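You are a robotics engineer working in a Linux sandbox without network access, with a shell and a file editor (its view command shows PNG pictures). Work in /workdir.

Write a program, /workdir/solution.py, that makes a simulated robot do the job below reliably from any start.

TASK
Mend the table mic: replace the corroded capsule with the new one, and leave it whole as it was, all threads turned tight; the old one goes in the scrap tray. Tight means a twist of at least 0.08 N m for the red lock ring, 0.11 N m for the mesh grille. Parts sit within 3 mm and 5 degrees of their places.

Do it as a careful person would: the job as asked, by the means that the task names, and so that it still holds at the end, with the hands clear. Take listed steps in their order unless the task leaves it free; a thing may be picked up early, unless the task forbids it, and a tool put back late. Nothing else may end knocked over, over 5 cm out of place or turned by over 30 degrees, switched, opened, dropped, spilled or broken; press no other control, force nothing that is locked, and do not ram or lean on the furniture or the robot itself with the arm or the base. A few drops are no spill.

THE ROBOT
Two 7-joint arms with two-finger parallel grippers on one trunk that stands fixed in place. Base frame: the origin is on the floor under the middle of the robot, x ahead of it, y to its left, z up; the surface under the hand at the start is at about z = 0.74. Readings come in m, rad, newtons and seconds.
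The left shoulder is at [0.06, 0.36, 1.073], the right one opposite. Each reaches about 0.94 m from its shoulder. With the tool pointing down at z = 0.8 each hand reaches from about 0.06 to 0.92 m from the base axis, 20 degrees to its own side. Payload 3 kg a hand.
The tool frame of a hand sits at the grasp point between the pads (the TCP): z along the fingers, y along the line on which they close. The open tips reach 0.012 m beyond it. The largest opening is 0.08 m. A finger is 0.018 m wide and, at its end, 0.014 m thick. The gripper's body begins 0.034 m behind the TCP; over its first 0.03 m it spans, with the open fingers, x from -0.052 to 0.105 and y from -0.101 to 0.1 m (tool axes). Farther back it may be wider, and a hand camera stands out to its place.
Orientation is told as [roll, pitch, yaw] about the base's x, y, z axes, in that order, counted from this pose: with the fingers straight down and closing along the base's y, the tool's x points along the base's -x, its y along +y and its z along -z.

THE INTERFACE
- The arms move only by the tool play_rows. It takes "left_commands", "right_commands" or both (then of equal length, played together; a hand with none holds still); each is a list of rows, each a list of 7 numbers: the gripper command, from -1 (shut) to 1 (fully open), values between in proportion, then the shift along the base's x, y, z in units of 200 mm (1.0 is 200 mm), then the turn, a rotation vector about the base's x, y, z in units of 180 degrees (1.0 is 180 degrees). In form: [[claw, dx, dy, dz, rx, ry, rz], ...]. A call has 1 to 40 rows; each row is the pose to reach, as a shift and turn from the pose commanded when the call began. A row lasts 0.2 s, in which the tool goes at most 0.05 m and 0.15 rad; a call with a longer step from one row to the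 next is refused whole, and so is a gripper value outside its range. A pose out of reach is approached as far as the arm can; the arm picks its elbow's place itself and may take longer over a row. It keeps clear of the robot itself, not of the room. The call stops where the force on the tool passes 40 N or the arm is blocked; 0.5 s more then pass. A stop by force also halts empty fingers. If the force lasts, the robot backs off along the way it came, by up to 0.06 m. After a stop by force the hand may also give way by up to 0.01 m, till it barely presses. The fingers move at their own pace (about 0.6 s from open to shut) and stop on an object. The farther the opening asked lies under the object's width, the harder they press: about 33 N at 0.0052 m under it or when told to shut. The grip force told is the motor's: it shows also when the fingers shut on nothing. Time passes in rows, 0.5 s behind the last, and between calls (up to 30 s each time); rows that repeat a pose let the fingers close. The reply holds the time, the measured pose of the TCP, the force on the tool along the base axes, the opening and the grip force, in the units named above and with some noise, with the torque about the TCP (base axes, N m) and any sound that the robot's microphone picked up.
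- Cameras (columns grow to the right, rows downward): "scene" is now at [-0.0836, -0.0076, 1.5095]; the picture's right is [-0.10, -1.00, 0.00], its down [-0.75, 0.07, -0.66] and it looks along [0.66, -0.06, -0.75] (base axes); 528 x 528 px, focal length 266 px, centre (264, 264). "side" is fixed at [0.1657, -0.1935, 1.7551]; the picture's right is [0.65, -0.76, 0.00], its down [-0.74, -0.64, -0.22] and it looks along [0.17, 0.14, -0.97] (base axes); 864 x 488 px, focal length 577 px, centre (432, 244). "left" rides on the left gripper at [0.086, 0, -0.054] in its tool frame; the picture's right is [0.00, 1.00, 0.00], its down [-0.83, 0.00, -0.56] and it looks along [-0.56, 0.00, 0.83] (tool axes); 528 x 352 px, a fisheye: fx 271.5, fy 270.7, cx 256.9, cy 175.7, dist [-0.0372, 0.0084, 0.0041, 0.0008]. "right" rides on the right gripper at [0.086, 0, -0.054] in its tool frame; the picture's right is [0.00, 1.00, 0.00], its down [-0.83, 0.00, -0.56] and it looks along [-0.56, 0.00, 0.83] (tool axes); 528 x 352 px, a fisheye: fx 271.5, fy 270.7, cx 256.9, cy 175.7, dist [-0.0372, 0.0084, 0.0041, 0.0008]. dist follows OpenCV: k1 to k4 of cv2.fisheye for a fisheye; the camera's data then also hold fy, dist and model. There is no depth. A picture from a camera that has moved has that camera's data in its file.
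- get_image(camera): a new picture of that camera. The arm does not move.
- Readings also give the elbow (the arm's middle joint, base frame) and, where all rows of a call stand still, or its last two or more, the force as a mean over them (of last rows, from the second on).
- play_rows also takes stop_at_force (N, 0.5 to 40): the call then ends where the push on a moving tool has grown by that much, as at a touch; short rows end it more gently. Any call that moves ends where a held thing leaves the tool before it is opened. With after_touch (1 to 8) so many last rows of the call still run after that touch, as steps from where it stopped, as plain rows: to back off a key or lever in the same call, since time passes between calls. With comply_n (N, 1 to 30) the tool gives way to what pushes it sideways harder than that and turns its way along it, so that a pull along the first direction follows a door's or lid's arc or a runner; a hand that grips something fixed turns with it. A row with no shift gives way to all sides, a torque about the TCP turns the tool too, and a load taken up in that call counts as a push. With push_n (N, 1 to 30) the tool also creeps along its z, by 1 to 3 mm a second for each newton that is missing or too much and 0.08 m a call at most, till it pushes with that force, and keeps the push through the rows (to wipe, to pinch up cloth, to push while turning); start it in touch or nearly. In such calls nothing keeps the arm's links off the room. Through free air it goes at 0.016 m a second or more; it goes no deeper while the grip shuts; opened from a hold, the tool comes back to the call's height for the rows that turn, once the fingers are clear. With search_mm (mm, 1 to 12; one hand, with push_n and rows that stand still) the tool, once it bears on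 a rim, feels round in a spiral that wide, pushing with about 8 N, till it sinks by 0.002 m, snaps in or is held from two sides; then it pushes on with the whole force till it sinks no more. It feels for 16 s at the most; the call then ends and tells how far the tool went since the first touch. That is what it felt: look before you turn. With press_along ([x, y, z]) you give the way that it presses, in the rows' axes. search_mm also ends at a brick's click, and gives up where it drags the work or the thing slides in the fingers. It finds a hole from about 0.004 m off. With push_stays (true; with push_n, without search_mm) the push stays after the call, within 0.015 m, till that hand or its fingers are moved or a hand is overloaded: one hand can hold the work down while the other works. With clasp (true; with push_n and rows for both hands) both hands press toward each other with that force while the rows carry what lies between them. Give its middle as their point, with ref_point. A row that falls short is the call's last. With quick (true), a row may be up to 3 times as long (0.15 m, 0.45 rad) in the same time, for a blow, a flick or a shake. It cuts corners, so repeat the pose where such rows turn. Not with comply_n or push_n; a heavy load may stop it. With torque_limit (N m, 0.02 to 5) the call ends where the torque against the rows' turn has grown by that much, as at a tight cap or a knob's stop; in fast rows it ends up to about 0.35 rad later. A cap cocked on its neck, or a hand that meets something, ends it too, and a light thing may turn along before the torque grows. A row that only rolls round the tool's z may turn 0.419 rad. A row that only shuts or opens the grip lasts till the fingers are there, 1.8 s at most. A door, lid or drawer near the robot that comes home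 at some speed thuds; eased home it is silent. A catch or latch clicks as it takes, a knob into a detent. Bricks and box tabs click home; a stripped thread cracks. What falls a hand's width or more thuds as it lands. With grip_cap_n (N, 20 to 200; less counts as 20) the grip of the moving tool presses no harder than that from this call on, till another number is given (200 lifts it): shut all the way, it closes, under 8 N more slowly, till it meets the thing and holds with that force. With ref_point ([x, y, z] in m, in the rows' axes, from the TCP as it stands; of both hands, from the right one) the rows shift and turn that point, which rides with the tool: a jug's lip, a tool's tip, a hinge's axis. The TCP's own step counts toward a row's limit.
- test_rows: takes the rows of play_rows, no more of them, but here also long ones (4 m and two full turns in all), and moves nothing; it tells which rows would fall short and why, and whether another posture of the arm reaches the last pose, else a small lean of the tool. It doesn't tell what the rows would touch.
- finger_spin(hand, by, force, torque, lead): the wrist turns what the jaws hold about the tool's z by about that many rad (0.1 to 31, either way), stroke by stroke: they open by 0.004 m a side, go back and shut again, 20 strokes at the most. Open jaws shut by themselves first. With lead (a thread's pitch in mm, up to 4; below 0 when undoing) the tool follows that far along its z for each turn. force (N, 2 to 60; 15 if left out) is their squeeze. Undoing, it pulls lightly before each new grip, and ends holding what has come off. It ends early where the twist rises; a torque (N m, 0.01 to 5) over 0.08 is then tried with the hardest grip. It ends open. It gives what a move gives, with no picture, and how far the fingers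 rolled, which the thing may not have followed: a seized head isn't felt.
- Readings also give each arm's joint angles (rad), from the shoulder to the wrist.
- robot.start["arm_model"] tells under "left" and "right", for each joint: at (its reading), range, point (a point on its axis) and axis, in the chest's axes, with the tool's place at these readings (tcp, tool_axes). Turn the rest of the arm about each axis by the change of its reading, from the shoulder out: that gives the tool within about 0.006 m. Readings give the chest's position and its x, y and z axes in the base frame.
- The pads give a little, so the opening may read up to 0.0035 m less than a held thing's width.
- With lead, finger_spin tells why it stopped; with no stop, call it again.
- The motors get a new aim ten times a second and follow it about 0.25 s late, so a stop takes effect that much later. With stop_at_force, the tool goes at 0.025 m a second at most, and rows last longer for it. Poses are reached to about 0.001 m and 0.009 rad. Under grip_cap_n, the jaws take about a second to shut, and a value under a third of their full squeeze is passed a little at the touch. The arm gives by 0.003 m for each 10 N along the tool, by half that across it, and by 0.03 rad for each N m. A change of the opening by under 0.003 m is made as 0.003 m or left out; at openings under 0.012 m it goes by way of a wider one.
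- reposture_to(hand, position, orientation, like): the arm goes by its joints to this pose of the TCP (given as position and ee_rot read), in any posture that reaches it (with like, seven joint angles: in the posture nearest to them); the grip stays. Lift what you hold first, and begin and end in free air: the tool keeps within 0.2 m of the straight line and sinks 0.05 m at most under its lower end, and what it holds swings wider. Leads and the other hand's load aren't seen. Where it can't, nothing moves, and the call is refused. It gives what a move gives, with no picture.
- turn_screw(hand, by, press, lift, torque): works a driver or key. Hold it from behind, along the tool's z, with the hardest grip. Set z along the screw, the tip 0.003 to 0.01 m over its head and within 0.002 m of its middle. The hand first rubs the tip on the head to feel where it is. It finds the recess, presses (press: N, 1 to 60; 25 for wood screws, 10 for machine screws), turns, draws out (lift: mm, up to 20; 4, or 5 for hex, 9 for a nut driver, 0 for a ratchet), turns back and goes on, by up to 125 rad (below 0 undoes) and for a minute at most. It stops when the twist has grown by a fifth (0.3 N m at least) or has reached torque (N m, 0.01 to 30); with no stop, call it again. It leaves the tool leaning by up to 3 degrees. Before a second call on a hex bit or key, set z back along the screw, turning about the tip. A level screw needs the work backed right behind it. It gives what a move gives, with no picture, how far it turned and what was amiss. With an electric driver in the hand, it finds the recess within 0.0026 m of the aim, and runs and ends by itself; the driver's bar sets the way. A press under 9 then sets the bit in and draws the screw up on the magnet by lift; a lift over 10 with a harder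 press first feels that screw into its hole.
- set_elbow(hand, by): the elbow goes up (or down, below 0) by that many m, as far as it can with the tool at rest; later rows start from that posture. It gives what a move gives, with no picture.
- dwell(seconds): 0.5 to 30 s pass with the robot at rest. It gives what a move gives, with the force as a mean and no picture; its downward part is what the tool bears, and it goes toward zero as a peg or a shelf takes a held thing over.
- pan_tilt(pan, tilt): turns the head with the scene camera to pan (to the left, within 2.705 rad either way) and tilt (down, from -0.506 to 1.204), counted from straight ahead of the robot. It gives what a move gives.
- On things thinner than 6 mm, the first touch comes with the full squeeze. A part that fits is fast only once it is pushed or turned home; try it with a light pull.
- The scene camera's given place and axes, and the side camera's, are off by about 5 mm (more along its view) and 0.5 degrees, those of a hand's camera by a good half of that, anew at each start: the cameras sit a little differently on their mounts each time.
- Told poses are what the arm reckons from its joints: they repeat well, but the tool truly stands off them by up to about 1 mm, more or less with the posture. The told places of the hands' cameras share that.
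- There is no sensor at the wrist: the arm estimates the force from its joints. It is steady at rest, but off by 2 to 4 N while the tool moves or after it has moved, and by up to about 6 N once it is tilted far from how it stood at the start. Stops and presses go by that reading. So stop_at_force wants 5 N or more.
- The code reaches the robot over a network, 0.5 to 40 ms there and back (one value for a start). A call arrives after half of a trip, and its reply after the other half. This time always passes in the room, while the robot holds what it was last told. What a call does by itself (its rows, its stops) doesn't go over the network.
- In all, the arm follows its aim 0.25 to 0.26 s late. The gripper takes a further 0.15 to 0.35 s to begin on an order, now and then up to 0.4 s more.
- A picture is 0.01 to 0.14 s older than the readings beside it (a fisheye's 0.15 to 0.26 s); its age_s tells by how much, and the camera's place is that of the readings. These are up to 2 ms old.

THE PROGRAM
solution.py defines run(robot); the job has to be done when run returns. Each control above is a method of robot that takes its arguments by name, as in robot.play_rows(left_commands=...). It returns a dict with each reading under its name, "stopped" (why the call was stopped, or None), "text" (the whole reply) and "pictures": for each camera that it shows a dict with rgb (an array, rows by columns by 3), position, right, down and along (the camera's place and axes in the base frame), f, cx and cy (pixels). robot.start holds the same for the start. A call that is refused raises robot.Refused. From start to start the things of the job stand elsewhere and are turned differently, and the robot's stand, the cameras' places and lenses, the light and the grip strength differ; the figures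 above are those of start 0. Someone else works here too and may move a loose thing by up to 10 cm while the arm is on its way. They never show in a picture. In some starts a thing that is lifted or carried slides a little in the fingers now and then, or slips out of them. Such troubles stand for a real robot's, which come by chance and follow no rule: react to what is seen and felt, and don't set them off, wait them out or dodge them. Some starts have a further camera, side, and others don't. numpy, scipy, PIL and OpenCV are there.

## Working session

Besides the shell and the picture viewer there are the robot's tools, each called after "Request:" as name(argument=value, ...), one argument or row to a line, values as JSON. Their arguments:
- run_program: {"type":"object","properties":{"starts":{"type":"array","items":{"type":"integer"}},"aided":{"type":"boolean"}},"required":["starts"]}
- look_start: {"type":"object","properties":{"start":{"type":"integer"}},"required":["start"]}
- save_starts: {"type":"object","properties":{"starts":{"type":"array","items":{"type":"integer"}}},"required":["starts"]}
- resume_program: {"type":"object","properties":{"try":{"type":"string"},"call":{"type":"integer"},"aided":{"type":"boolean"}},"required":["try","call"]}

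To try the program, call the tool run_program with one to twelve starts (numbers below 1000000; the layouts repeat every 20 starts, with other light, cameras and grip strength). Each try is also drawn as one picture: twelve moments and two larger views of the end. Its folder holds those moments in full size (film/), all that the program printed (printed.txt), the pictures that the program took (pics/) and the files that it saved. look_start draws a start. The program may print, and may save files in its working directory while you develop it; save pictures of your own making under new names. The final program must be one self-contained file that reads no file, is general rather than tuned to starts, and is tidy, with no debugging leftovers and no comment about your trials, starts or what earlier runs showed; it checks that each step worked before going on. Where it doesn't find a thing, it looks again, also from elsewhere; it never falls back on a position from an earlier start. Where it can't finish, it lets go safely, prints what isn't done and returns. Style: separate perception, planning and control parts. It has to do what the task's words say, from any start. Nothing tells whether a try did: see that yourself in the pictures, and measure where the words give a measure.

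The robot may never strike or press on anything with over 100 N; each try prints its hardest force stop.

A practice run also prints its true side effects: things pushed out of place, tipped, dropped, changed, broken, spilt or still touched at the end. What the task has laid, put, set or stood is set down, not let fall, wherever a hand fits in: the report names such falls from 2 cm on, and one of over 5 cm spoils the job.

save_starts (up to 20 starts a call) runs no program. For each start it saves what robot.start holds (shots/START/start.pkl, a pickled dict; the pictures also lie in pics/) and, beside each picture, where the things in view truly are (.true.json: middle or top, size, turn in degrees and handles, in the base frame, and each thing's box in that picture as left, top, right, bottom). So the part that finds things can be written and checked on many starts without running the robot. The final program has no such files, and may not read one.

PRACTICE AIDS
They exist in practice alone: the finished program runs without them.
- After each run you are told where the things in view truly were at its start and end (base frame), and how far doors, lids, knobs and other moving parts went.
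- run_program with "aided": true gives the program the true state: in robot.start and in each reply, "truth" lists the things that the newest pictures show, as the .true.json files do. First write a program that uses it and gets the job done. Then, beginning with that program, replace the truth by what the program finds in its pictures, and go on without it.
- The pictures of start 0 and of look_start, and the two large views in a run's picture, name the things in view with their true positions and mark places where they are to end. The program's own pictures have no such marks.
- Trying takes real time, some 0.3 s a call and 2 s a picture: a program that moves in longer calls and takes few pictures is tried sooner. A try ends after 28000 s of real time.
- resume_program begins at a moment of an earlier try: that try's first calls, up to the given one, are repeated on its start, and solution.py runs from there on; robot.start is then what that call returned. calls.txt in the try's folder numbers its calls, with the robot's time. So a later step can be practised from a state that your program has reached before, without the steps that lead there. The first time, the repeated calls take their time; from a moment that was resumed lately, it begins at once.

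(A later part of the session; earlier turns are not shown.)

```bash
cd /workdir; cat src/e_job.py
```

```text
# ======================================================================================
# The job
# ======================================================================================

class Job:
    """Does the next step that the state of the bench calls for, until none is left."""

    TABLE_HEIGHT = 0.74
    MOST_SETBACKS = 14
    TIGHT, TWIST_DOUBT = 0.13, 0.08  # N m: a little more than the threads need; what one reading may be off
    NUDGE = 5 * DEG  # the mic may turn along by this much when a thread comes tight

    def __init__(self, robot):
        self.robot, self.sounds = robot, []
        self.left, self.right = self.arms = [Arm(robot, side, self.sounds) for side in ("left", "right")]
        self.bench = self.planner = self.mic_at_first = None
        self.calibrated, self.fastened, self.checked = [], {"foam"}, False
        self.turns_in = dict.fromkeys(THREADED, THREAD_TURNS)

    # ---- The order of things

    def run(self):
        upset = False
        for _ in range(self.MOST_SETBACKS):
            try:
                if upset:
                    self.clear_hands()
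                while (step := self.next_step()):
                    NOTE("=====", step[0].__name__, [getattr(a, "side", a) for a in step[1:]])
                    step[0](*step[1:])
                print("The mic is mended.")
                return
            except (Setback, self.robot.Refused) as setback:
                print(f"Setback: {setback}")
                NOTE("!!!!!", setback)
                upset = True
        self.give_up()

    def next_step(self):
        bench = self.bench
        if bench is None:
            return (self.find_bench,)
        for arm in (self.right, self.left):
            if arm not in self.calibrated:
                return self.calibrate, arm
        for name in PARTS:
            if name not in bench.mounted and name not in bench.loose:
                return self.search, name
        if "old capsule" in bench.mounted:
            return self.take_off, bench.mounted[-1]
        if not bench.is_in_tray("old capsule"):
            return (self.scrap,)
        if bench.mounted and bench.mounted[-1] not in self.fastened:
            return (self.tighten, bench.mounted[-1]) if bench.mounted[-1] in THREADED else (self.press_capsule,)
        if len(bench.mounted) < len(ASSEMBLY):
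            return self.put_on, ASSEMBLY[len(bench.mounted)]
        return None if self.checked else (self.check,)

    def clear_hands(self):
        """Lets go safely, and takes the hands out of the way."""
        for arm in sorted(self.arms, key=lambda arm: arm.held is not None) if self.bench else ():
            if arm.held:
                arm.go(self.planner.from_above(arm.aim, arm.held)[0], step=0.01)
                self.set_down(arm, self.planner.free_spots(arm.held.name))
            else:
                arm.set_opening(max(arm.opening, arm.read("width") + LEEWAY))
            self.send_home(arm)

    def give_up(self):
        for _ in range(3):
            try:
                self.clear_hands()
                break
            except (Setback, self.robot.Refused) as setback:
                print(f"Setback: {setback}")
        mounted, undone = self.bench.mounted if self.bench else ["old capsule"], []
        if not (self.bench and self.bench.is_in_tray("old capsule")):
            undone.append("the old capsule is not in the tray")
        for name in ASSEMBLY:
            if name not in mounted or "old capsule" in mounted:
                undone.append(f"the {name} has not been fitted")
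            elif name in THREADED and name not in self.fastened:
                undone.append(f"the {name} is not tight")
        print("Not done: " + "; ".join(undone or ["the last check"]) + ".")

    # ---- Moving and looking

    def other(self, arm):
        return self.right if arm is self.left else self.left

    def begin(self, plans, alone=True):
        """Takes an arm to the first pose of the best plan that is within reach; returns that plan."""
        for plan in itertools.islice(plans, 10):
            arm = plan.arm
            if alone:
                self.send_home(self.other(arm))
            for route in self.planner.routes(arm, plan.poses[0]):
                if arm.reaches(route + plan.poses[1:]):
                    arm.go(*route, rest=2)
                    if plan.opening is not None:
                        arm.set_opening(plan.opening)
                    return plan
        raise NoWay("no pose for the next step is within reach")

    def send_home(self, arm):
        if not arm.aim.is_near(arm.home, 0.02, 0.1):
            self.begin([Plan(arm, [arm.home], Hand.WIDEST)], alone=False)

    def view(self, arm, in_the_way=()):
        return View(arm.picture(), [arm.hand, self.other(arm).hand, *in_the_way], arm.camera_error)

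    def look(self, arm):
        """Takes a picture and notes where the mic and the loose things in it are now."""
        bench, view = self.bench, self.view(arm, [arm.load] if arm.held else [])
        for name, body in bench.loose.items():
            if view.shows(body.middle[None], bench.bodies(but=name)).all() and view.pixel_size(body.middle) < 1.5 * MM:
                found = find_thing(view, bench, name)
                if found and apart(found.middle, body.middle) > 8 * MM:
                    bench.loose[name] = found
        return view

    def survey(self, arm):
        """Looks over the board for the mic, the tray and what lies about."""
        bench = self.bench
        for shift, yaw in itertools.product((0, 0.12, -0.12), (0, -arm.sign * 1.2)):
            self.begin(self.planner.looks([arm], bench.board.centre + [0, shift, 0], 0.4, yaw, 30 * DEG))
            view = self.view(arm)
            if not shift and not yaw:
                bench.board = find_board(view, bench.board.centre[2]) or bench.board
            bench.tray = find_tray(view, bench) or bench.tray
            mic = find_mic(view, bench)
            if mic is not None:
                bench.mic = mic
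                for name in ["new capsule", "nest"]:
                    if name not in bench.mounted and (body := find_thing(view, bench, name)):
                        bench.loose[name] = body
                if bench.tray:
                    return
        raise Setback("the mic or the tray is not to be seen")

    def find_mic(self, arm):
        """Places the mic from where the hand stands; returns the view, or None if it has moved away."""
        view = self.look(arm)
        mic = find_mic(view, self.bench)
        if mic is None:
            self.survey(arm)
            return None
        moved, self.bench.mic = apart(mic, self.bench.mic), mic
        return view if moved < 10 * MM else None

    def stand_over_mic(self, arm, yaw):
        """Places the mic from straight above; returns the view."""
        for _ in range(3):
            self.begin([Plan(arm, [Pose(self.bench.hover_place() + UP * 35 * MM, yaw)], Hand.WIDEST)])
            view = self.find_mic(arm)
            if view:
                return view
        raise Setback("the mic is not to be seen from above")

    def height_on_mic(self, name):
        """Looks at the mic from the side; returns how far over its seat a part sits, or None."""
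        for yaw in (0, -2.2):
            self.begin(self.planner.looks([self.left], self.bench.hover_place() - UP * 0.035, 0.17, yaw, -20 * DEG))
            view = self.find_mic(self.left)
            rise = height_on_mic(view, self.bench, name) if view else None
            if rise is not None:
                return rise
        return None

    # ---- Steps that find things

    def find_bench(self):
        height = self.TABLE_HEIGHT + Bench.BOARD_THICKNESS
        board = find_board(View(self.robot.start["pictures"]["scene"]), height)
        if board is None:
            for arm in self.arms:
                arm.go(arm.home.at_height(max(arm.home.position[2], arm.aim.position[2])), arm.home)
        for pan, tilt in itertools.product((0, -0.5, 0.5), (0.9, 1.15)):
            if board is None:
                self.robot.pan_tilt(pan=pan, tilt=tilt)
                board = find_board(View(self.robot.get_image(camera="scene")["pictures"]["scene"]), height)
        if board is None:
            raise Setback("the board is not to be seen")
        self.bench = Bench(board)
        self.planner = Planner(self.bench, self.arms)

    def calibrate(self, arm):
        """Learns from views of the mic how this arm's camera and readings are off."""
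        bench, views, mics = self.bench, [], []
        self.survey(arm)
        first, last = arm.yaw_range(bench.mic, 55 * DEG)[::-arm.sign]
        for share, pitch in ((0.25, 25), (0, 0), (0.5, 0), (1, 0), (1, -25)):
            yaw = first + share * (last - first)
            if pitch:
                self.begin(self.planner.looks([arm], bench.mic + UP * 0.1, 0.205, yaw, pitch * DEG))
            else:
                self.begin([Plan(arm, [Pose(bench.hover_place() + UP * 40 * MM, yaw)], Hand.WIDEST)])
            view = self.view(arm)
            mic = find_mic(view, bench)
            if mic is not None:
                views.append(view)
                mics.append(mic)
                bench.mic = mic
        result = calibrate(views, mics, bench) if len(views) >= 4 else None
        if result is None:
            raise Setback(f"the {arm.side} camera's views of the mic do not agree")
        arm.camera_error, bench.mic = result
        if self.calibrated:
            error = bench.mic - self.mic_at_first
            arm.correct_position(error if np.linalg.norm(error) < 4 * MM else UP * error[2])
            bench.mic = bench.mic - arm.position_error
        self.mic_at_first, bench.board.centre[2] = bench.mic, bench.mic[2]
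        self.calibrated.append(arm)

    def search(self, name):
        """Looks for a part on the mic, then on and round the board."""
        bench = self.bench
        if bench.takes(name) and self.height_on_mic(name) is not None:
            bench.mounted.append(name)
            return
        places = [bench.board.centre, *sorted(bench.board.grid(0.22, 0.02), key=lambda place: apart(place, bench.mic))]
        for yaw, place in itertools.product((0, 1.6, -1.6), places):
            arms = sorted(self.arms, key=lambda arm: apart(arm.aim.position, place))[:1]
            try:
                plan = self.begin(self.planner.looks(arms, place, 0.36, yaw, 20 * DEG))
            except NoWay:
                continue
            if body := find_thing(self.look(plan.arm), bench, name):
                bench.loose[name] = body
                return
        raise Setback(f"the {name} is not to be found")

    def check(self):
        """Looks once more at the tray and the mic, and takes the hands away."""
        self.begin(self.planner.looks([self.left], self.bench.tray.centre, 0.25, 0, 10 * DEG))
        self.bench.tray = find_tray(self.look(self.left), self.bench) or self.bench.tray
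        rise = self.height_on_mic("grille")
        if rise is None or rise > 1.5 * MM:
            self.fastened.discard("grille")
            raise Setback("the grille does not look home")
        self.clear_hands()
        self.checked = True

    # ---- Steps that carry things

    def pick(self, name, grasps):
        """Picks up a loose part by one of grasps(body); returns the arm."""
        bench, seen_from = self.bench, None
        for _ in range(5):
            plan = self.begin(grasps(bench.loose[name]))
            arm = plan.arm
            if seen_from and arm.aim.is_near(seen_from, 15 * MM, 15 * DEG):
                break
            seen_from, body = arm.aim, find_thing(self.look(arm), bench, name)
            if body is None:
                del bench.loose[name]
                raise Setback(f"the {name} is no longer where it was")
            bench.loose[name] = body
        else:
            raise Setback(f"the {name} does not look the same twice")
        pose = plan.poses[-1]
        if arm.touch(pose) and not arm.aim.is_near(pose, 2 * MM, 1):
            raise Setback(f"the fingers met something on their way to the {name}")
        held, width = gripped(bench.loose[name], arm.pose)
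        arm.shut_on(name, width)
        arm.hold(held)
        del bench.loose[name]
        arm.go(arm.aim.shifted(UP * 15 * MM), self.planner.from_above(pose, held)[0], step=0.02)
        return arm

    def set_down(self, arm, spots, suits=lambda body: True):
        bench = self.bench
        self.begin(self.planner.settings_down(arm, spots, suits))
        self.look(arm)
        pose = self.begin(self.planner.settings_down(arm, spots, suits)).poses[-1]
        arm.go(pose.shifted(UP * 18 * MM), step=0.02)
        if not arm.touch(pose.shifted(-UP * 12 * MM), step=2 * MM):
            raise Setback(f"the {arm.held.name} did not meet the ground")
        body = arm.load
        bench.loose[body.name] = body.moved(UP * (bench.ground(body.middle) - body.lowest))
        arm.set_opening(arm.held_width + LEEWAY)
        arm.go(backed_off(arm.aim), step=0.015, rest=2)
        bench.loose[body.name] = find_thing(self.view(arm), bench, body.name) or bench.loose[body.name]

    def scrap(self):
        if not self.left.held:
            arm = self.pick("old capsule", lambda body: self.planner.grasps_to_carry(self.arms, body))
            if arm is self.right:
                self.set_down(arm, self.planner.free_spots("old capsule"))
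                return
        self.set_down(self.left, [(0, self.bench.tray.centre)])

    def fetch(self, name):
        """Picks up a part so that it can be mounted, if need be after moving it to a better place."""
        arms = self.arms[::-1] if name == "new capsule" else self.arms
        for _ in range(3):
            try:
                return self.pick(name, lambda body: self.planner.grasps_to_mount(arms, body))
            except NoWay:
                arm = self.pick(name, lambda body: self.planner.grasps_to_carry(arms, body))
                self.set_down(arm, self.planner.free_spots(name), lambda body: self.planner.lies_well(arms, body))
        raise Setback(f"the {name} cannot be gripped the right way")

    # ---- Steps on the mic

    def grip_on_mic(self, name, yaw):
        """Shuts the left hand on the top part of the mic; returns how far above its due place that sticks."""
        arm, bench = self.left, self.bench
        rise = height_on_mic(self.stand_over_mic(arm, yaw), bench, name)
        if rise is None:
            bench.mounted.pop()
            raise Setback(f"the {name} is not to be seen on the mic")
        excess = rise - PARTS[name].play if rise > PARTS[name].play + 2.5 * MM else 0.0
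        pose = grip_pose(self.as_screwed(name), yaw).shifted(UP * excess)
        arm.set_opening(PARTS[name].width + LEEWAY)
        arm.go(backed_off(pose, 35 * MM), step=0.015)
        if arm.touch(pose) and not arm.aim.is_near(pose, 2 * MM, 1):
            raise Setback(f"the fingers met something on their way to the {name}")
        arm.settle(pose)
        arm.shut_on(name)
        return excess

    def as_screwed(self, name, more=0.0):
        """Where a part sits on the mic now, or after some more turns."""
        turns = np.clip(self.turns_in.get(name, THREAD_TURNS) + more, 0, THREAD_TURNS)
        return self.bench.seated(name, (THREAD_TURNS - turns) * THREAD_PITCH)

    def stroke_ends(self):
        return self.left.yaw_range(self.bench.mic, 20 * DEG)

    def screw(self, name, angle, **options):
        """Turns the gripped part in by an angle, or out, within one stroke; returns whether it was stopped."""
        arm, (first, last) = self.left, self.stroke_ends()[::-1 if angle > 0 else 1]
        if abs(last - arm.aim.yaw) < self.NUDGE:
            arm.roll_back(grip_pose(self.as_screwed(name), first), PARTS[name].width + LEEWAY)
            arm.shut_on(name)
        start = arm.aim.yaw
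        angle = np.sign(angle) * min(abs(angle), abs(last - start))
        pose = grip_pose(self.as_screwed(name, angle / TURN), start - angle).shifted(-UP * 0.7 * MM * (angle > 0))
        stopped = arm.twist(pose, 0.3, **options)
        self.turns_in[name] += (start - arm.aim.yaw) / TURN
        return stopped

    def take_off(self, name):
        arm, bench = self.left, self.bench
        excess = self.grip_on_mic(name, self.stroke_ends()[0] if name in THREADED else 0.0)
        screwed = name in THREADED and not excess
        for _ in range(4 if screwed else 1):
            while screwed and self.turns_in[name] > -0.12:
                if self.screw(name, -(self.turns_in[name] + 0.18) * TURN):
                    raise Setback(f"the {name} does not turn")
            gripping, held = arm.aim, self.as_screwed(name).moved(UP * excess).in_tool(arm.pose)
            arm.go(gripping.shifted(UP * 8 * MM), step=2 * MM, rest=2)
            if not mic_is_lifted(self.view(arm), bench, 8 * MM, held.in_base(arm.pose)):
                break
            arm.go(gripping, step=2 * MM)
            if screwed:
                self.turns_in[name] = 0.5
        else:
            raise Setback(f"the {name} does not come off")
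        bench.mounted.pop()
        if name in THREADED:
            self.turns_in[name] = 0.0
        arm.hold(held)
        arm.go(self.planner.from_above(arm.aim, held)[0], step=0.01)
        if name == "old capsule":
            self.scrap()
        else:
            self.set_down(arm, self.planner.free_spots(name))

    def put_on(self, name):
        bench, part = self.bench, PARTS[name]
        arm = self.fetch(name)
        for _ in range(3):
            plan = self.begin(self.planner.mountings(arm, arm.held, arm.held_width))
            if self.find_mic(arm):
                break
        watcher, yaw = self.other(arm), plan.poses[0].yaw
        self.begin(self.planner.watchings(watcher, plan), alone=False)
        for _ in range(3):
            self.align(arm, watcher, yaw)
            if self.lower(arm, yaw):
                break
        else:
            raise Setback(f"the {name} does not go onto the mic")
        arm.set_opening(part.width + LEEWAY)
        bench.mounted.append(name)
        arm.go(backed_off(arm.aim), step=0.01)
        rise = height_on_mic(self.view(watcher), bench, name)
        self.send_home(watcher)
        if rise is None or rise > part.play + 2.5 * MM:
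            rise = self.height_on_mic(name)
        if rise is None:
            bench.mounted.pop()
            raise Setback(f"the {name} has not stayed on the mic")
        if rise > part.play + 2.5 * MM:
            self.take_off(name)
            raise Setback(f"the {name} stuck short of its seat")

    def align(self, arm, watcher, yaw):
        """Brings the held part squarely over the mic, by the pictures of both hands."""
        bench = self.bench
        for _ in range(4):
            arm.settle(carrying(arm.held, bench.hover_place(), yaw))
            result = measure_mating(self.view(arm), self.view(watcher), bench, arm.pose, arm.load)
            if result is None:
                raise Setback(f"the {arm.held.name} is not to be seen in the hand")
            bench.mic, part = result
            NOTE(CHECK(bench.mic, part))
            arm.held = part.in_tool(arm.pose)
            if arm.pose.is_near(carrying(arm.held, bench.hover_place(), yaw), 2 * MM, 2 * DEG):
                return

    def lower(self, arm, yaw):
        """Feels the held part down onto its seat; returns whether it got there."""
        name = arm.held.name
        part, home = PARTS[name], carrying(arm.held, self.bench.seated(name).base, yaw)
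        entry = home.shifted(UP * (part.entry - part.seat + 2 * MM))
        arm.settle(carrying(arm.held, self.bench.hover_place(), yaw))
        if arm.touch(entry):
            return False
        for aside in np.array([(0, 0, 0), (1, 0, 0), (-1, 0, 0), (0, 1, 0), (0, -1, 0)]) * 0.7 * MM:
            arm.settle(entry.shifted(aside))
            met = arm.touch(home.shifted(aside - UP * 4 * MM), step=1.5 * MM)
            rise = arm.pose.position[2] - home.position[2]
            NOTE("lowered", met, rise * 1000)
            if rise < part.play + 2.5 * MM and (met or rise > -3 * MM or part.squash):
                return True
            arm.go(arm.aim.at_height(entry.position[2]), step=4 * MM)
        return False

    def press_capsule(self):
        """Pushes the new capsule home with the shut fingertips."""
        arm = self.left
        self.stand_over_mic(arm, 0.0)
        capsule = self.bench.seated("new capsule")
        top = Pose(capsule.point(capsule.shape.height + Hand.TIP), 0.0)
        arm.set_opening(0)
        arm.go(top.shifted(UP * 12 * MM), step=0.01)
        self.sounds.clear()
        for force in (25, 31):
            if "snap" not in self.sounds and arm.touch(top.shifted(-UP * 5 * MM), step=2 * MM):
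                arm.feel(top.shifted(-UP * 14 * MM), force, 1 * MM)
        arm.go(top.shifted(UP * 30 * MM), step=5 * MM)
        if self.sounds[-1:] != ["snap"]:
            raise Setback("the new capsule does not click home")
        self.fastened.add("new capsule")

    def tighten(self, name):
        """Screws a part down: briskly while its thread is sure to be free, then bit by bit till it is tight."""
        arm, opening = self.left, PARTS[name].width + LEEWAY
        self.grip_on_mic(name, self.stroke_ends()[1])
        while (free := THREAD_TURNS - 0.12 - self.turns_in[name]) > 0.02:
            if self.screw(name, free * TURN, torque_limit=0.35):
                break
        readings, twists = [arm.torque()], [0.0, 0.0]
        while self.turns_in[name] < THREAD_TURNS + 1.2:
            self.bench.mic = np.r_[arm.pose.position[:2], self.bench.mic[2]]
            self.screw(name, self.NUDGE)
            due = abs(self.turns_in[name] - THREAD_TURNS) < 0.03
            if not due and twists[-1] < self.TIGHT and arm.torque() < np.median(readings[-5:]) + 0.1:
                readings.append(arm.torque())
                twists.append(0.0)
                continue
            twists.append(arm.release_twist(opening))
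            NOTE("twist", self.turns_in[name], twists[-1])
            if max(twists[-1] - self.TWIST_DOUBT, min(twists[-2:])) > self.TIGHT:
                break
            readings.append(arm.torque())
            arm.shut_on(name)
        arm.set_opening(opening)
        arm.go(backed_off(arm.aim), step=0.015)
        turns, self.turns_in[name] = self.turns_in[name], min(self.turns_in[name], THREAD_TURNS)
        if not THREAD_TURNS - 0.3 < turns < THREAD_TURNS + 1.2:
            self.take_off(name)
            raise Setback(f"the {name} did not run home on its thread")
        print(f"The {name} is tight at {max(twists[-2:]):.2f} N m.")
        self.turns_in[name] = THREAD_TURNS
        self.fastened.add(name)


def run(robot):
    Job(robot).run()
```

```bash
cd /workdir; cat src/z_dev.py; cat dev/mate.py dev/dl.py dev/ed.py dev/lg.sh; cat dev/res2.py; ls runs dev
```

```text
# ---- dev wrapper
import pickle, time, builtins, traceback
np.set_printoptions(suppress=True, precision=3, linewidth=250)
def log(*a):
    with open('log.txt', 'a') as f: f.write(' '.join(f'{v:.3f}' if isinstance(v, float) else str(v) for v in a) + '\n')
NOTE = log
SPY = [None]
def DRAW(scene): pass
def CHECK(mic, part):
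    spy = SPY[0]
    t, m = spy.thing({'old capsule': 'corroded', 'new capsule': 'new'}.get(part.name, part.name)), spy.thing('table mic')
    true = ((np.array(t['centre']) - [*m['centre'][:2], 0.749]) * 1000, t['tilt']) if t and m else ''
    return f"   CHECK part-mic est {(part.middle - mic) * 1000} tilt {np.degrees(angle_between(part.axis, UP)):.1f} true {true}"
class Spy:
    def __init__(s, r):
        s._r = r; s.start = r.start; s.Refused = r.Refused; s.n = 0; s.k = 0; s.last = r.start; s.truth = r.start.get('truth'); s.t0 = time.process_time(); s.seen = {}
    def __getattr__(s, name):
        f = getattr(s._r, name)
        def call(**kw):
            cpu = time.process_time() - s.t0; cpu = f'cpu {cpu:.1f}' if cpu > 1 else ''
            r = f(**kw); s.n += 1
            if r.get('truth'): s.truth = r['truth']
            opts = {k: v for k, v in kw.items() if not k.endswith('_commands')}
            if 'left_position' in r:
                s.last = r
                h = 'left' if 'left_commands' in kw else 'right' if 'right_commands' in kw else kw.get('hand', 'left')
                extra = [l[:150] for l in r['text'].split('\n') if not l.startswith(('t:', 'left_', 'right_', 'chest', 'head ')) and 'allow a turn' not in l and 'so far' not in l]
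                log(f"#{s.n}", str(r['t']), h[0], len(kw.get(h + '_commands', [])), r[h + '_position'], np.round(np.degrees(r[h + '_ee_rot'][::-1]), 1).tolist(), 'F', r.get(h + '_mean force', r[h + '_contact_force']), 'Tz', str(r[h + '_wrist_torque'][2]), 'w', str(r[h + '_width']), 'g', str(r[h + '_gripper_force']), opts or '', extra or '', cpu)
            elif name == 'get_image':
                s.k += 1; cam = kw['camera']; job = SPY[1]
                state = None
                if job.bench:
                    b = job.bench
                    state = dict(board=(b.board.centre.copy(), b.board.heading, b.board.half), tray=b.tray and (b.tray.centre, b.tray.heading, b.tray.half), mic=b.mic, mounted=list(b.mounted),
                                 loose={k: (v.base, v.axis) for k, v in b.loose.items()},
                                 arms={a.side: dict(cam=a.camera_error, pos=a.position_error, yaw=a.aim.yaw, held=a.held and (a.held.name, a.held.base, a.held.axis)) for a in job.arms})
                pickle.dump(dict(pic=r['pictures'][cam], truth=r.get('truth'), state=state, reply={k: v for k, v in s.last.items() if k != 'pictures'}), open(f'x{s.k:03d}_{cam}.pkl', 'wb'))
                log(f'#{s.n} pic x{s.k:03d}', cam, cpu)
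                for t in r.get('truth') or []:
                    if 'tilt' in t and any(k in t['name'] for k in ('capsule', 'grille', 'foam', 'ring', 'table mic', 'tray')):
                        now = (t['centre'], t['tilt'], t['yaw'] if 'mic' in t['name'] else 0)
                        old = s.seen.get(t['name'])
                        if old is None or np.abs(np.subtract(old[0], now[0])).max() > 0.0015 or abs(old[1] - now[1]) > 2 or abs(old[2] - now[2]) > 1:
                            s.seen[t['name']] = now; log('      T', t['name'], t['centre'], 'yaw', str(t['yaw']), 'tilt', t['tilt'])
            elif 'short' in r['text'] or name != 'test_rows' or cpu:
                log(f'#{s.n}', name, r['text'][:170], cpu)
            s.t0 = time.process_time()
            return r
        return call
    def thing(s, name):
        for t in s.truth or []:
            if name in t['name'] and 'centre' in t: return t
RESUME = None
def plain(o):
    if isinstance(o, (Bench, Slab, Pose)): return ('obj', type(o).__name__, {k: plain(v) for k, v in o.__dict__.items()})
    if isinstance(o, Body): return ('body', o.name, o.base, o.axis)
    if isinstance(o, dict): return {k: plain(v) for k, v in o.items()}
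    return o
def rich(o):
    if isinstance(o, tuple) and o and isinstance(o[0], str) and o[0] == 'obj':
        c = globals()[o[1]]; x = c.__new__(c); x.__dict__.update({k: rich(v) for k, v in o[2].items()}); return x
    if isinstance(o, tuple) and o and isinstance(o[0], str) and o[0] == 'body': return Body(*o[1:])
    if isinstance(o, dict): return {k: rich(v) for k, v in o.items()}
    return o
class DevJob(Job):
    MOST_SETBACKS = 4
    def next_step(s):
        if s.bench:
            st = dict(job={k: plain(v) for k, v in s.__dict__.items() if k not in ('robot', 'left', 'right', 'arms', 'planner', 'calibrated')}, cal=[a.side for a in s.calibrated],
                      arms=[{k: plain(v) for k, v in a.__dict__.items() if k not in ('robot', 'reply', 'sounds')} for a in s.arms], n=s.robot.n, k=s.robot.k)
            pickle.dump(st, open(f'state{s.robot.n:04d}.pkl', 'wb'))
        return super().next_step()
def run(robot):
    spy = Spy(robot)
    if RESUME:
        st = pickle.load(open(RESUME, 'rb')); job = DevJob.__new__(DevJob); job.__dict__.update(rich(st['job'])); job.robot = spy; job.arms = []
        for d in st['arms']:
            a = Arm.__new__(Arm); a.__dict__.update(rich(d)); a.robot = spy; a.sounds = job.sounds
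            a.reply = robot.start if 'left_position' in robot.start else spy.dwell(seconds=0.5); job.arms.append(a)
        job.left, job.right = job.arms; job.calibrated = [a for a in job.arms if a.side in st['cal']]; job.planner = Planner(job.bench, job.arms); spy.n, spy.k = st['n'], st['k']
    else:
        job = DevJob(spy)
    SPY[:] = [spy, job]
    if "PATCH" in globals(): PATCH(job)
    try:
        job.run()
    except Exception:
        log(traceback.format_exc()); raise
import sys; sys.path.insert(0,'/workdir/dev')
from dl import *
import time
def mate(run,k):
    v,B=S('%s/x%03d'%(run,k)); w,_=S('%s/x%03d'%(run,k+1))
    del NOTES[:]; del LAST[:]
    res=measure_mating(v,w,B,v.hands[0].pose,v.load)
    return v,w,B,res
def pairs(run):
    L=open(f'/workdir/runs/{run}/log.txt').read().split('\n'); P=[(int(l[1:].split()[0]),int(l.split()[2][1:])) for l in L if ' pic x' in l and l.startswith('#')]
    return [k for (n,k),(m,_) in zip(P,P[1:]) if m==n+1]
def one(a):
    run,k=a
    v,B=S('%s/x%03d'%(run,k))
    if not v.load: return None
    t0=time.process_time(); v,w,B,res=mate(run,k); dt=time.process_time()-t0
    name={'new capsule':'new capsule'}.get(v.load.name,v.load.name)
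    t=T(w,name); t=T(v,name) if t is None else t; m=T(w,'table mic')
    mi=' '.join(f'{n[1]:.2f}/{n[2]:.2f}' for n in NOTES if n[0]=='mic'); ma=[n for n in NOTES if n[0]=='mating']
    s=f'{run[4:]} {k} {v.load.name[:7]:7} mic {mi} '+(f'L {ma[0][1]:.2f} sh {ma[0][2]} dm {ma[0][4].round(1)}' if ma else '')
    if res and t is not None and m is not None:
        tl=[x['tilt'] for x in w.truth+v.truth if name in x['name']][0]
        s+=f' err {((res[1].middle-res[0]-(t-np.r_[m[:2],0.749]))*1000).round(1)} tilt {np.degrees(angle_between(res[1].axis,UP)):.1f}/{tl}'
    elif not res: s+=' NONE'
    return s+f' {dt:.1f}s'
if __name__=='__main__':
    if len(sys.argv)==3 and sys.argv[2].isdigit():
        run,k=sys.argv[1],int(sys.argv[2])
        v,w,B,res=mate(run,k)
        for n in NOTES: print(n)
        sc=[s[0] for s in LAST] if LAST else [(v,B.stack()+[v.load],()),(w,B.stack()+[v.load],())]
        ims=[]
        for view,bodies,_ in sc: ims+=[np.hstack([overlay(view,bodies,420,focus=bodies[-1],pad=40),cv2.resize(rgb(view),(630,420))])]
        show(ims,1)
    else:
        from multiprocessing import Pool
        jobs=[(os.path.basename(d),k) for p in sys.argv[1:] for d in sorted(glob.glob('/workdir/runs/'+p+'*')) for k in pairs(os.path.basename(d))]
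        with Pool(4) as p:
            for s in p.map(one,jobs):
                if s: print(s)
import sys,glob,pickle,os,json
src=''.join(open('/workdir/src/'+f).read() for f in sorted(os.listdir('/workdir/src')) if f[1]=='_' and f[0]<'y' and f.endswith('.py'))
exec(compile(src,'sol','exec'))
from mont import mont
NOTES=[]
def NOTE(*a): NOTES.append(a)
np.set_printoptions(suppress=True,precision=2,linewidth=200)
def hand_of(rep,side):
    ax=Rotation.from_euler('xyz',rep[side+'_ee_rot']).as_matrix()@FINGERS_DOWN
    return Hand(Pose.of(rep[side+'_position'],ax,0),rep[side+'_width'])
def V(f,e=np.zeros(6)):
    f=sorted(glob.glob('/workdir/runs/'+f+'*.pkl'))[0]; d=pickle.load(open(f,'rb'))
    v=View(d['pic'],[hand_of(d['reply'],s) for s in ('left','right')] if 'scene' not in f else [],e); v.truth=d['truth']; v.file=f; v.reply=d['reply']; return v
def T(v,name):
    for t in v.truth or []:
        if name in t['name'] and 'centre' in t: return np.array(t['centre'])
def overlay(v,bodies,size=400,focus=None,pad=8):
    P=[v.outline(b,bodies) for b in bodies]; uv=v.project(np.vstack([p[0] for p in P])); n=np.vstack([p[1] for p in P])
    f=uv if focus is None else v.project(focus.outline(v.eye,0.002)[0])
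    if not len(uv): return np.zeros((size,size,3),np.uint8)
    off,w=v.photo.nearest_edges(uv,n,1.5); c=(f.max(0)+f.min(0))/2; R=(f.max(0)-f.min(0)).max()/2+pad; k=size/2/R
    M=np.array([[k,0,size/2-k*c[0]],[0,k,size/2-k*c[1]]]); im=v.picture['rgb'][...,::-1]/255.; im=im/np.percentile(im,99)
    im=cv2.warpAffine((255*np.clip(im,0,1)**0.7).astype(np.uint8),M,(size,size),flags=cv2.INTER_CUBIC)
    for p,o,ww in zip(uv,off,w): cv2.circle(im,tuple(np.round((p-c)*k+size/2).astype(int)),1,(0,255,0) if ww>0.2 and abs(o)<0.8 else (0,0,255),-1)
    return im
def show(ims,cols=4): mont(ims,'/workdir/pics/m.png',cols,1)
def reshape(name,sec):
    sh=SHAPES[name]; SHAPES[name]=Shape(*[(r,z,c,k) for (r,z),c,k in zip(sec,sh.creases,sh.colours)])
def profile_fit(name,scenes,groups,reach=2,sig=0.6):
    """groups: list of (coord, [corner indices]) that move together; scenes: (view,bodies)"""
    sh=SHAPES[name]; J=[];r=[];W=[]
    for v,bodies in scenes:
        bodies=[Body(b.name,b.base,b.axis) for b in bodies]
        for b in bodies:
            if b.name!=name: continue
            P,n=v.outline(b,bodies)
            if not len(P): continue
            uv=v.project(P); off,w=v.photo.nearest_edges(uv,n,reach); rz=np.stack(b.polar(P),1)
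            A=sh.section[:-1]; D=np.diff(sh.section,axis=0); t=np.clip(((rz[:,None]-A)*D).sum(2)/((D*D).sum(1)+1e-15),0,1)
            i=np.linalg.norm(A+t[...,None]*D-rz[:,None],axis=2).argmin(1); t=t[np.arange(len(i)),i]
            out=unit(P-b.base-rz[:,1:]*b.axis); g=[((v.project(P+d*1e-5)-uv)*n).sum(1)/1e-2 for d in (out,b.axis)]
            J.append(np.stack([g[c]*(np.isin(i,ix)*(1-t)+np.isin(i+1,ix)*t) for c,ix in groups],1)); r.append(-off); W.append(w)
    J=np.vstack(J);r=np.concatenate(r);W=np.concatenate(W);d=np.zeros(len(groups))
    for it in range(8):
        w=W/(1+((r+J@d)/0.6)**2)**2; H=J.T@(J*w[:,None]); d=-np.linalg.solve(H/10+np.eye(len(d))/sig**2,J.T@(w*r)/10)
    sec=sh.section/MM
    for (c,ix),dd in zip(groups,d): sec[ix,c]+=dd
    reshape(name,sec); return sec
def DRAW(s): LAST.append(s)
LAST=[]
def S(f):
    """view, bench, arm info from a job picture"""
    f=sorted(glob.glob('/workdir/runs/'+f+'*.pkl'))[0]; d=pickle.load(open(f,'rb')); st=d['state']; side='left' if f.endswith('left.pkl') else 'right'
    B=Bench(Slab(*st['board'])); B.tray=st['tray'] and Slab(*st['tray']); B.mic=st['mic']; B.mounted=st['mounted']; B.loose={k:Body(k,*v) for k,v in st['loose'].items()}
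    hands={}
    for s in ('left','right'):
        h=hand_of(d['reply'],s); hands[s]=Hand(h.pose.shifted(-st['arms'][s]['pos']),h.opening)
    a=st['arms'][side]; pic={**d['pic'],'position':d['pic']['position']-a['pos']}
    v=View(pic,[hands[side],hands['left' if side=='right' else 'right']],a['cam']); v.truth=d['truth']; v.file=f
    v.load=a['held'] and Body(*a['held']).in_base(hands[side].pose)
    return v,B
def rgb(v): return v.picture['rgb'][...,::-1].copy()
def sub(path, old, new):
    path='/workdir/src/'+path; s=open(path).read()
    assert s.count(old)==1, (path, s.count(old), old)
    open(path,'w').write(s.replace(old,new))
def block(path, start, end, new):
    path='/workdir/src/'+path; s=open(path).read()
    assert s.count(start)==1, (s.count(start), start)
    i=s.index(start); j=s.index(end,i+1) if end else len(s)
    open(path,'w').write(s[:i]+new+s[j:])
#!/bin/bash
# lg.sh run from to : compact log lines
sed -n "$2,$3p" /workdir/runs/$1/log.txt | grep -v "^nest 0\|^mic 0\|^foam 0\|^grille 0\|^ring 0\|^old capsule 0\|^new capsule 0" | sed "s/; the commanded pose.*//; s/{'stop_at_force': 7.0}/SF/; s/the force on the tool changed by as much as was asked/force/; s/(left hand)://; s/(right hand)://" | cut -c1-${4:-170}
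RESUME='/workdir/runs/017_start102/state0284.pkl'
dev:
cal_100_left.npy
cal_100_right.npy
cal_101_left.npy
cal_101_right.npy
cal_103_left.npy
cal_103_right.npy
cal_107_left.npy
cal_107_right.npy
cal_114_left.npy
cal_114_right.npy
cam2.npy
dl.py
e1.py
e10.py
e11.py
e2.py
e3.py
e4.py
e5.py
e6.py
e7.py
e8.py
e9.py
ed.py
fit0.py
fit1.py
lay.py
lg.sh
mate.py
mont.py
prof.py
res1.py
res2.py
t1.py
t2.py
t3.py
t4.py
tq.sh
xlib.py

runs:
002_start0
003_start2
004_start2
005_start2
006_start2
007_start2
008_start2
009_start2
010_start2
011_start2
012_start2
013_start2
014_start100
014_start101
014_start103
014_start106
014_start107
014_start114
015_start102
016_start102
017_start102
018_start102
019_start102
020_start120
020_start121
020_start123
020_start126
020_start129
020_start135
```

```bash
cd /workdir; time python3 dev/mate.py 020_ 2>&1 | cut -c1-170
```

```text
start120 34 new cap mic 0.46/0.70 0.51/0.69 L 0.39 sh [0.72 0.69] dm [-0.4  0.4  0.3] err [ 0.4 -0.3  0.1] tilt 3.0/1 1.6s
start120 40 ring    mic 0.53/0.75 0.45/0.70 L 0.60 sh [0.76 0.7 ] dm [ 0.5  0.  -0.1] err [-0.   0.3  0.2] tilt 0.3/1 1.1s
start120 46 foam    mic 0.50/0.79 0.46/0.67 L 0.69 sh [0.79 0.67] dm [ 0.1  0.  -0.2] err [-0.4  0.9 -0.5] tilt 3.5/1 1.2s
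start120 48 foam    mic 0.48/0.76 0.46/0.69 L 0.72 sh [0.73 0.69] dm [ 0.2  0.  -0.1] err [-0.3  1.5  0.3] tilt 1.0/3 1.1s
start120 53 grille  mic 0.54/0.74 0.53/0.74 L 0.48 sh [0.73 0.73] dm [ 0.4  0.  -0.3] err [0.5 0.3 1.4] tilt 0.4/0 1.8s
start121 34 new cap mic 0.48/0.69 0.50/0.68 L 0.48 sh [0.69 0.71] dm [-0.7  1.2  0.1] err [-0.3  0.   0.2] tilt 0.6/0 1.7s
start121 36 new cap mic 0.46/0.69 0.50/0.68 L 0.48 sh [0.69 0.68] dm [-0.6  1.1  0.4] err [-0.5 -0.2  0.2] tilt 0.3/0 1.5s
start121 42 ring    mic 0.55/0.79 0.48/0.78 L 0.56 sh [0.82 0.78] dm [ 0.1 -0.  -0.4] err [-0.7 -0.3  1.3] tilt 0.0/0 1.1s
start123 31 new cap mic 0.23/0.35 0.49/0.69  NONE 0.3s
start123 33 new cap mic 0.33/0.44 0.49/0.67  NONE 0.3s
start123 39 new cap mic 0.41/0.73 0.53/0.66 L 0.46 sh [0.74 0.67] dm [-0.5  0.5 -0.2] err [ 0.7 -0.7  0.7] tilt 0.6/1 1.6s
start123 46 ring    mic 0.50/0.79 0.43/0.73 L 0.57 sh [0.81 0.73] dm [ 0.8 -0.2 -0.2] err [ 0.2 -0.1  0.4] tilt 0.1/0 1.2s
start123 57 foam    mic 0.46/0.81 0.48/0.73 L 0.73 sh [0.78 0.76] dm [ 0.5 -0.1 -0.2] err [0.9 0.7 0.7] tilt 0.1/1 1.0s
start123 62 grille  mic 0.58/0.74 0.54/0.81 L 0.52 sh [0.83 0.81] dm [ 0.8 -0.  -0.1] err [1.1 0.6 0.8] tilt 0.3/0 1.7s
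start126 34 new cap mic 0.44/0.57 0.52/0.66 L 0.49 sh [0.61 0.7 ] dm [-0.6  1.9  0.7] err [-0.3  0.5  0.7] tilt 0.9/0 1.6s
start126 36 new cap mic 0.31/0.33 0.52/0.64  NONE 0.3s
start126 42 ring    mic 0.54/0.76 0.47/0.71 L 0.54 sh [0.77 0.72] dm [ 0.8  0.  -0.1] err [-0.3  0.1 -0.2] tilt 0.2/0 1.1s
start126 50 grille  mic 0.55/0.76 0.55/0.82 L 0.50 sh [0.76 0.77] dm [ 0.9  0.  -0. ] err [0.9 1.  0.4] tilt 0.6/0 1.6s
start129 34 new cap mic 0.26/0.57 0.53/0.67 L 0.47 sh [0.69 0.7 ] dm [-0.4  0.7  1.2] err [-0.   0.3  0.5] tilt 0.4/1 1.6s
start129 40 ring    mic 0.54/0.77 0.48/0.76 L 0.57 sh [0.79 0.79] dm [-0.1 -0.  -0.2] err [-0.   0.7  0.7] tilt 0.6/0 1.2s
start129 46 foam    mic 0.50/0.76 0.51/0.76 L 0.70 sh [0.76 0.78] dm [-0.4 -0.  -0.2] err [-0.5 -0.3 -0.8] tilt 0.1/0 1.1s
start129 48 foam    mic 0.48/0.78 0.51/0.75 L 0.70 sh [0.77 0.78] dm [-0.  -0.  -0.1] err [-0.4  0.4 -0.3] tilt 1.4/3 1.1s
start129 50 foam    mic 0.50/0.74 0.51/0.76 L 0.69 sh [0.73 0.78] dm [-0.4 -0.  -0.4] err [-0.5  0.4 -0. ] tilt 0.2/0 1.0s
start129 56 grille  mic 0.57/0.80 0.57/0.83 L 0.47 sh [0.81 0.76] dm [-0.2 -0.  -0.2] err [-0.1 -0.  -1. ] tilt 0.8/0 1.6s
start135 31 new cap mic 0.41/0.66 0.44/0.65 L 0.44 sh [0.68 0.69] dm [-0.1  0.2  0.2] err [0.  0.4 0.4] tilt 0.5/1 1.5s
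start135 33 new cap mic 0.43/0.66 0.45/0.66 L 0.41 sh [0.67 0.68] dm [-0.1  0.3  0.2] err [-0.6 -0.1  0.4] tilt 0.8/1 1.5s
start135 35 new cap mic 0.43/0.63 0.44/0.66 L 0.42 sh [0.65 0.67] dm [-0.2  0.4  0. ] err [-0.4 -0.1  1. ] tilt 0.5/1 1.4s
start135 37 new cap mic 0.44/0.65 0.45/0.65 L 0.44 sh [0.66 0.68] dm [-0.2  0.3  0.3] err [0.2 0.1 1. ] tilt 0.6/1 1.4s
start135 39 new cap mic 0.43/0.65 0.45/0.67 L 0.42 sh [0.66 0.67] dm [-0.3  0.5  0.1] err [-0.5  0.4  0.4] tilt 0.7/0 1.3s
start135 45 new cap mic 0.42/0.64 0.44/0.63 L 0.41 sh [0.67 0.65] dm [-0.2  0.3  0.1] err [-0.7 -0.1  0. ] tilt 0.3/0 1.3s
start135 47 new cap mic 0.43/0.69 0.44/0.65 L 0.39 sh [0.7  0.68] dm [-0.2  0.3  0.1] err [-0.3  0.3  0.7] tilt 0.9/1 1.3s
start135 49 new cap mic 0.41/0.64 0.44/0.65 L 0.41 sh [0.66 0.67] dm [-0.3  0.6  0.3] err [0.1 0.1 0.3] tilt 3.1/1 1.4s
start135 51 new cap mic 0.43/0.65 0.45/0.64 L 0.42 sh [0.67 0.67] dm [-0.1  0.1  0.2] err [-0.8  0.6  0.2] tilt 0.2/1 1.4s
start135 58 ring    mic 0.53/0.74 0.44/0.70 L 0.59 sh [0.78 0.73] dm [ 0.4 -0.  -0.1] err [0.1 0.1 1.3] tilt 0.4/1 1.1s
start135 64 foam    mic 0.50/0.77 0.45/0.73 L 0.69 sh [0.75 0.73] dm [ 0.1 -0.  -0.2] err [ 0.1 -0.5  1.2] tilt 0.5/0 1.1s
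start135 69 grille  mic 0.55/0.75 0.54/0.76 L 0.54 sh [0.77 0.76] dm [ 0.1 -0.  -0.2] err [-0.1 -1.1  1.3] tilt 0.4/0 1.7s
real	0m24.256s
user	0m46.130s
sys	0m1.166s
```

```bash
cd /workdir; python3 dev/mate.py 020_start123 31
```

```text
('mic', np.float64(0.2332673747119811), np.float64(0.34748010610079577), array([-0.,  0.,  0.]))
('mic', np.float64(0.4885665295065899), np.float64(0.6859756097560976), array([-0.,  0., -0.]))
```

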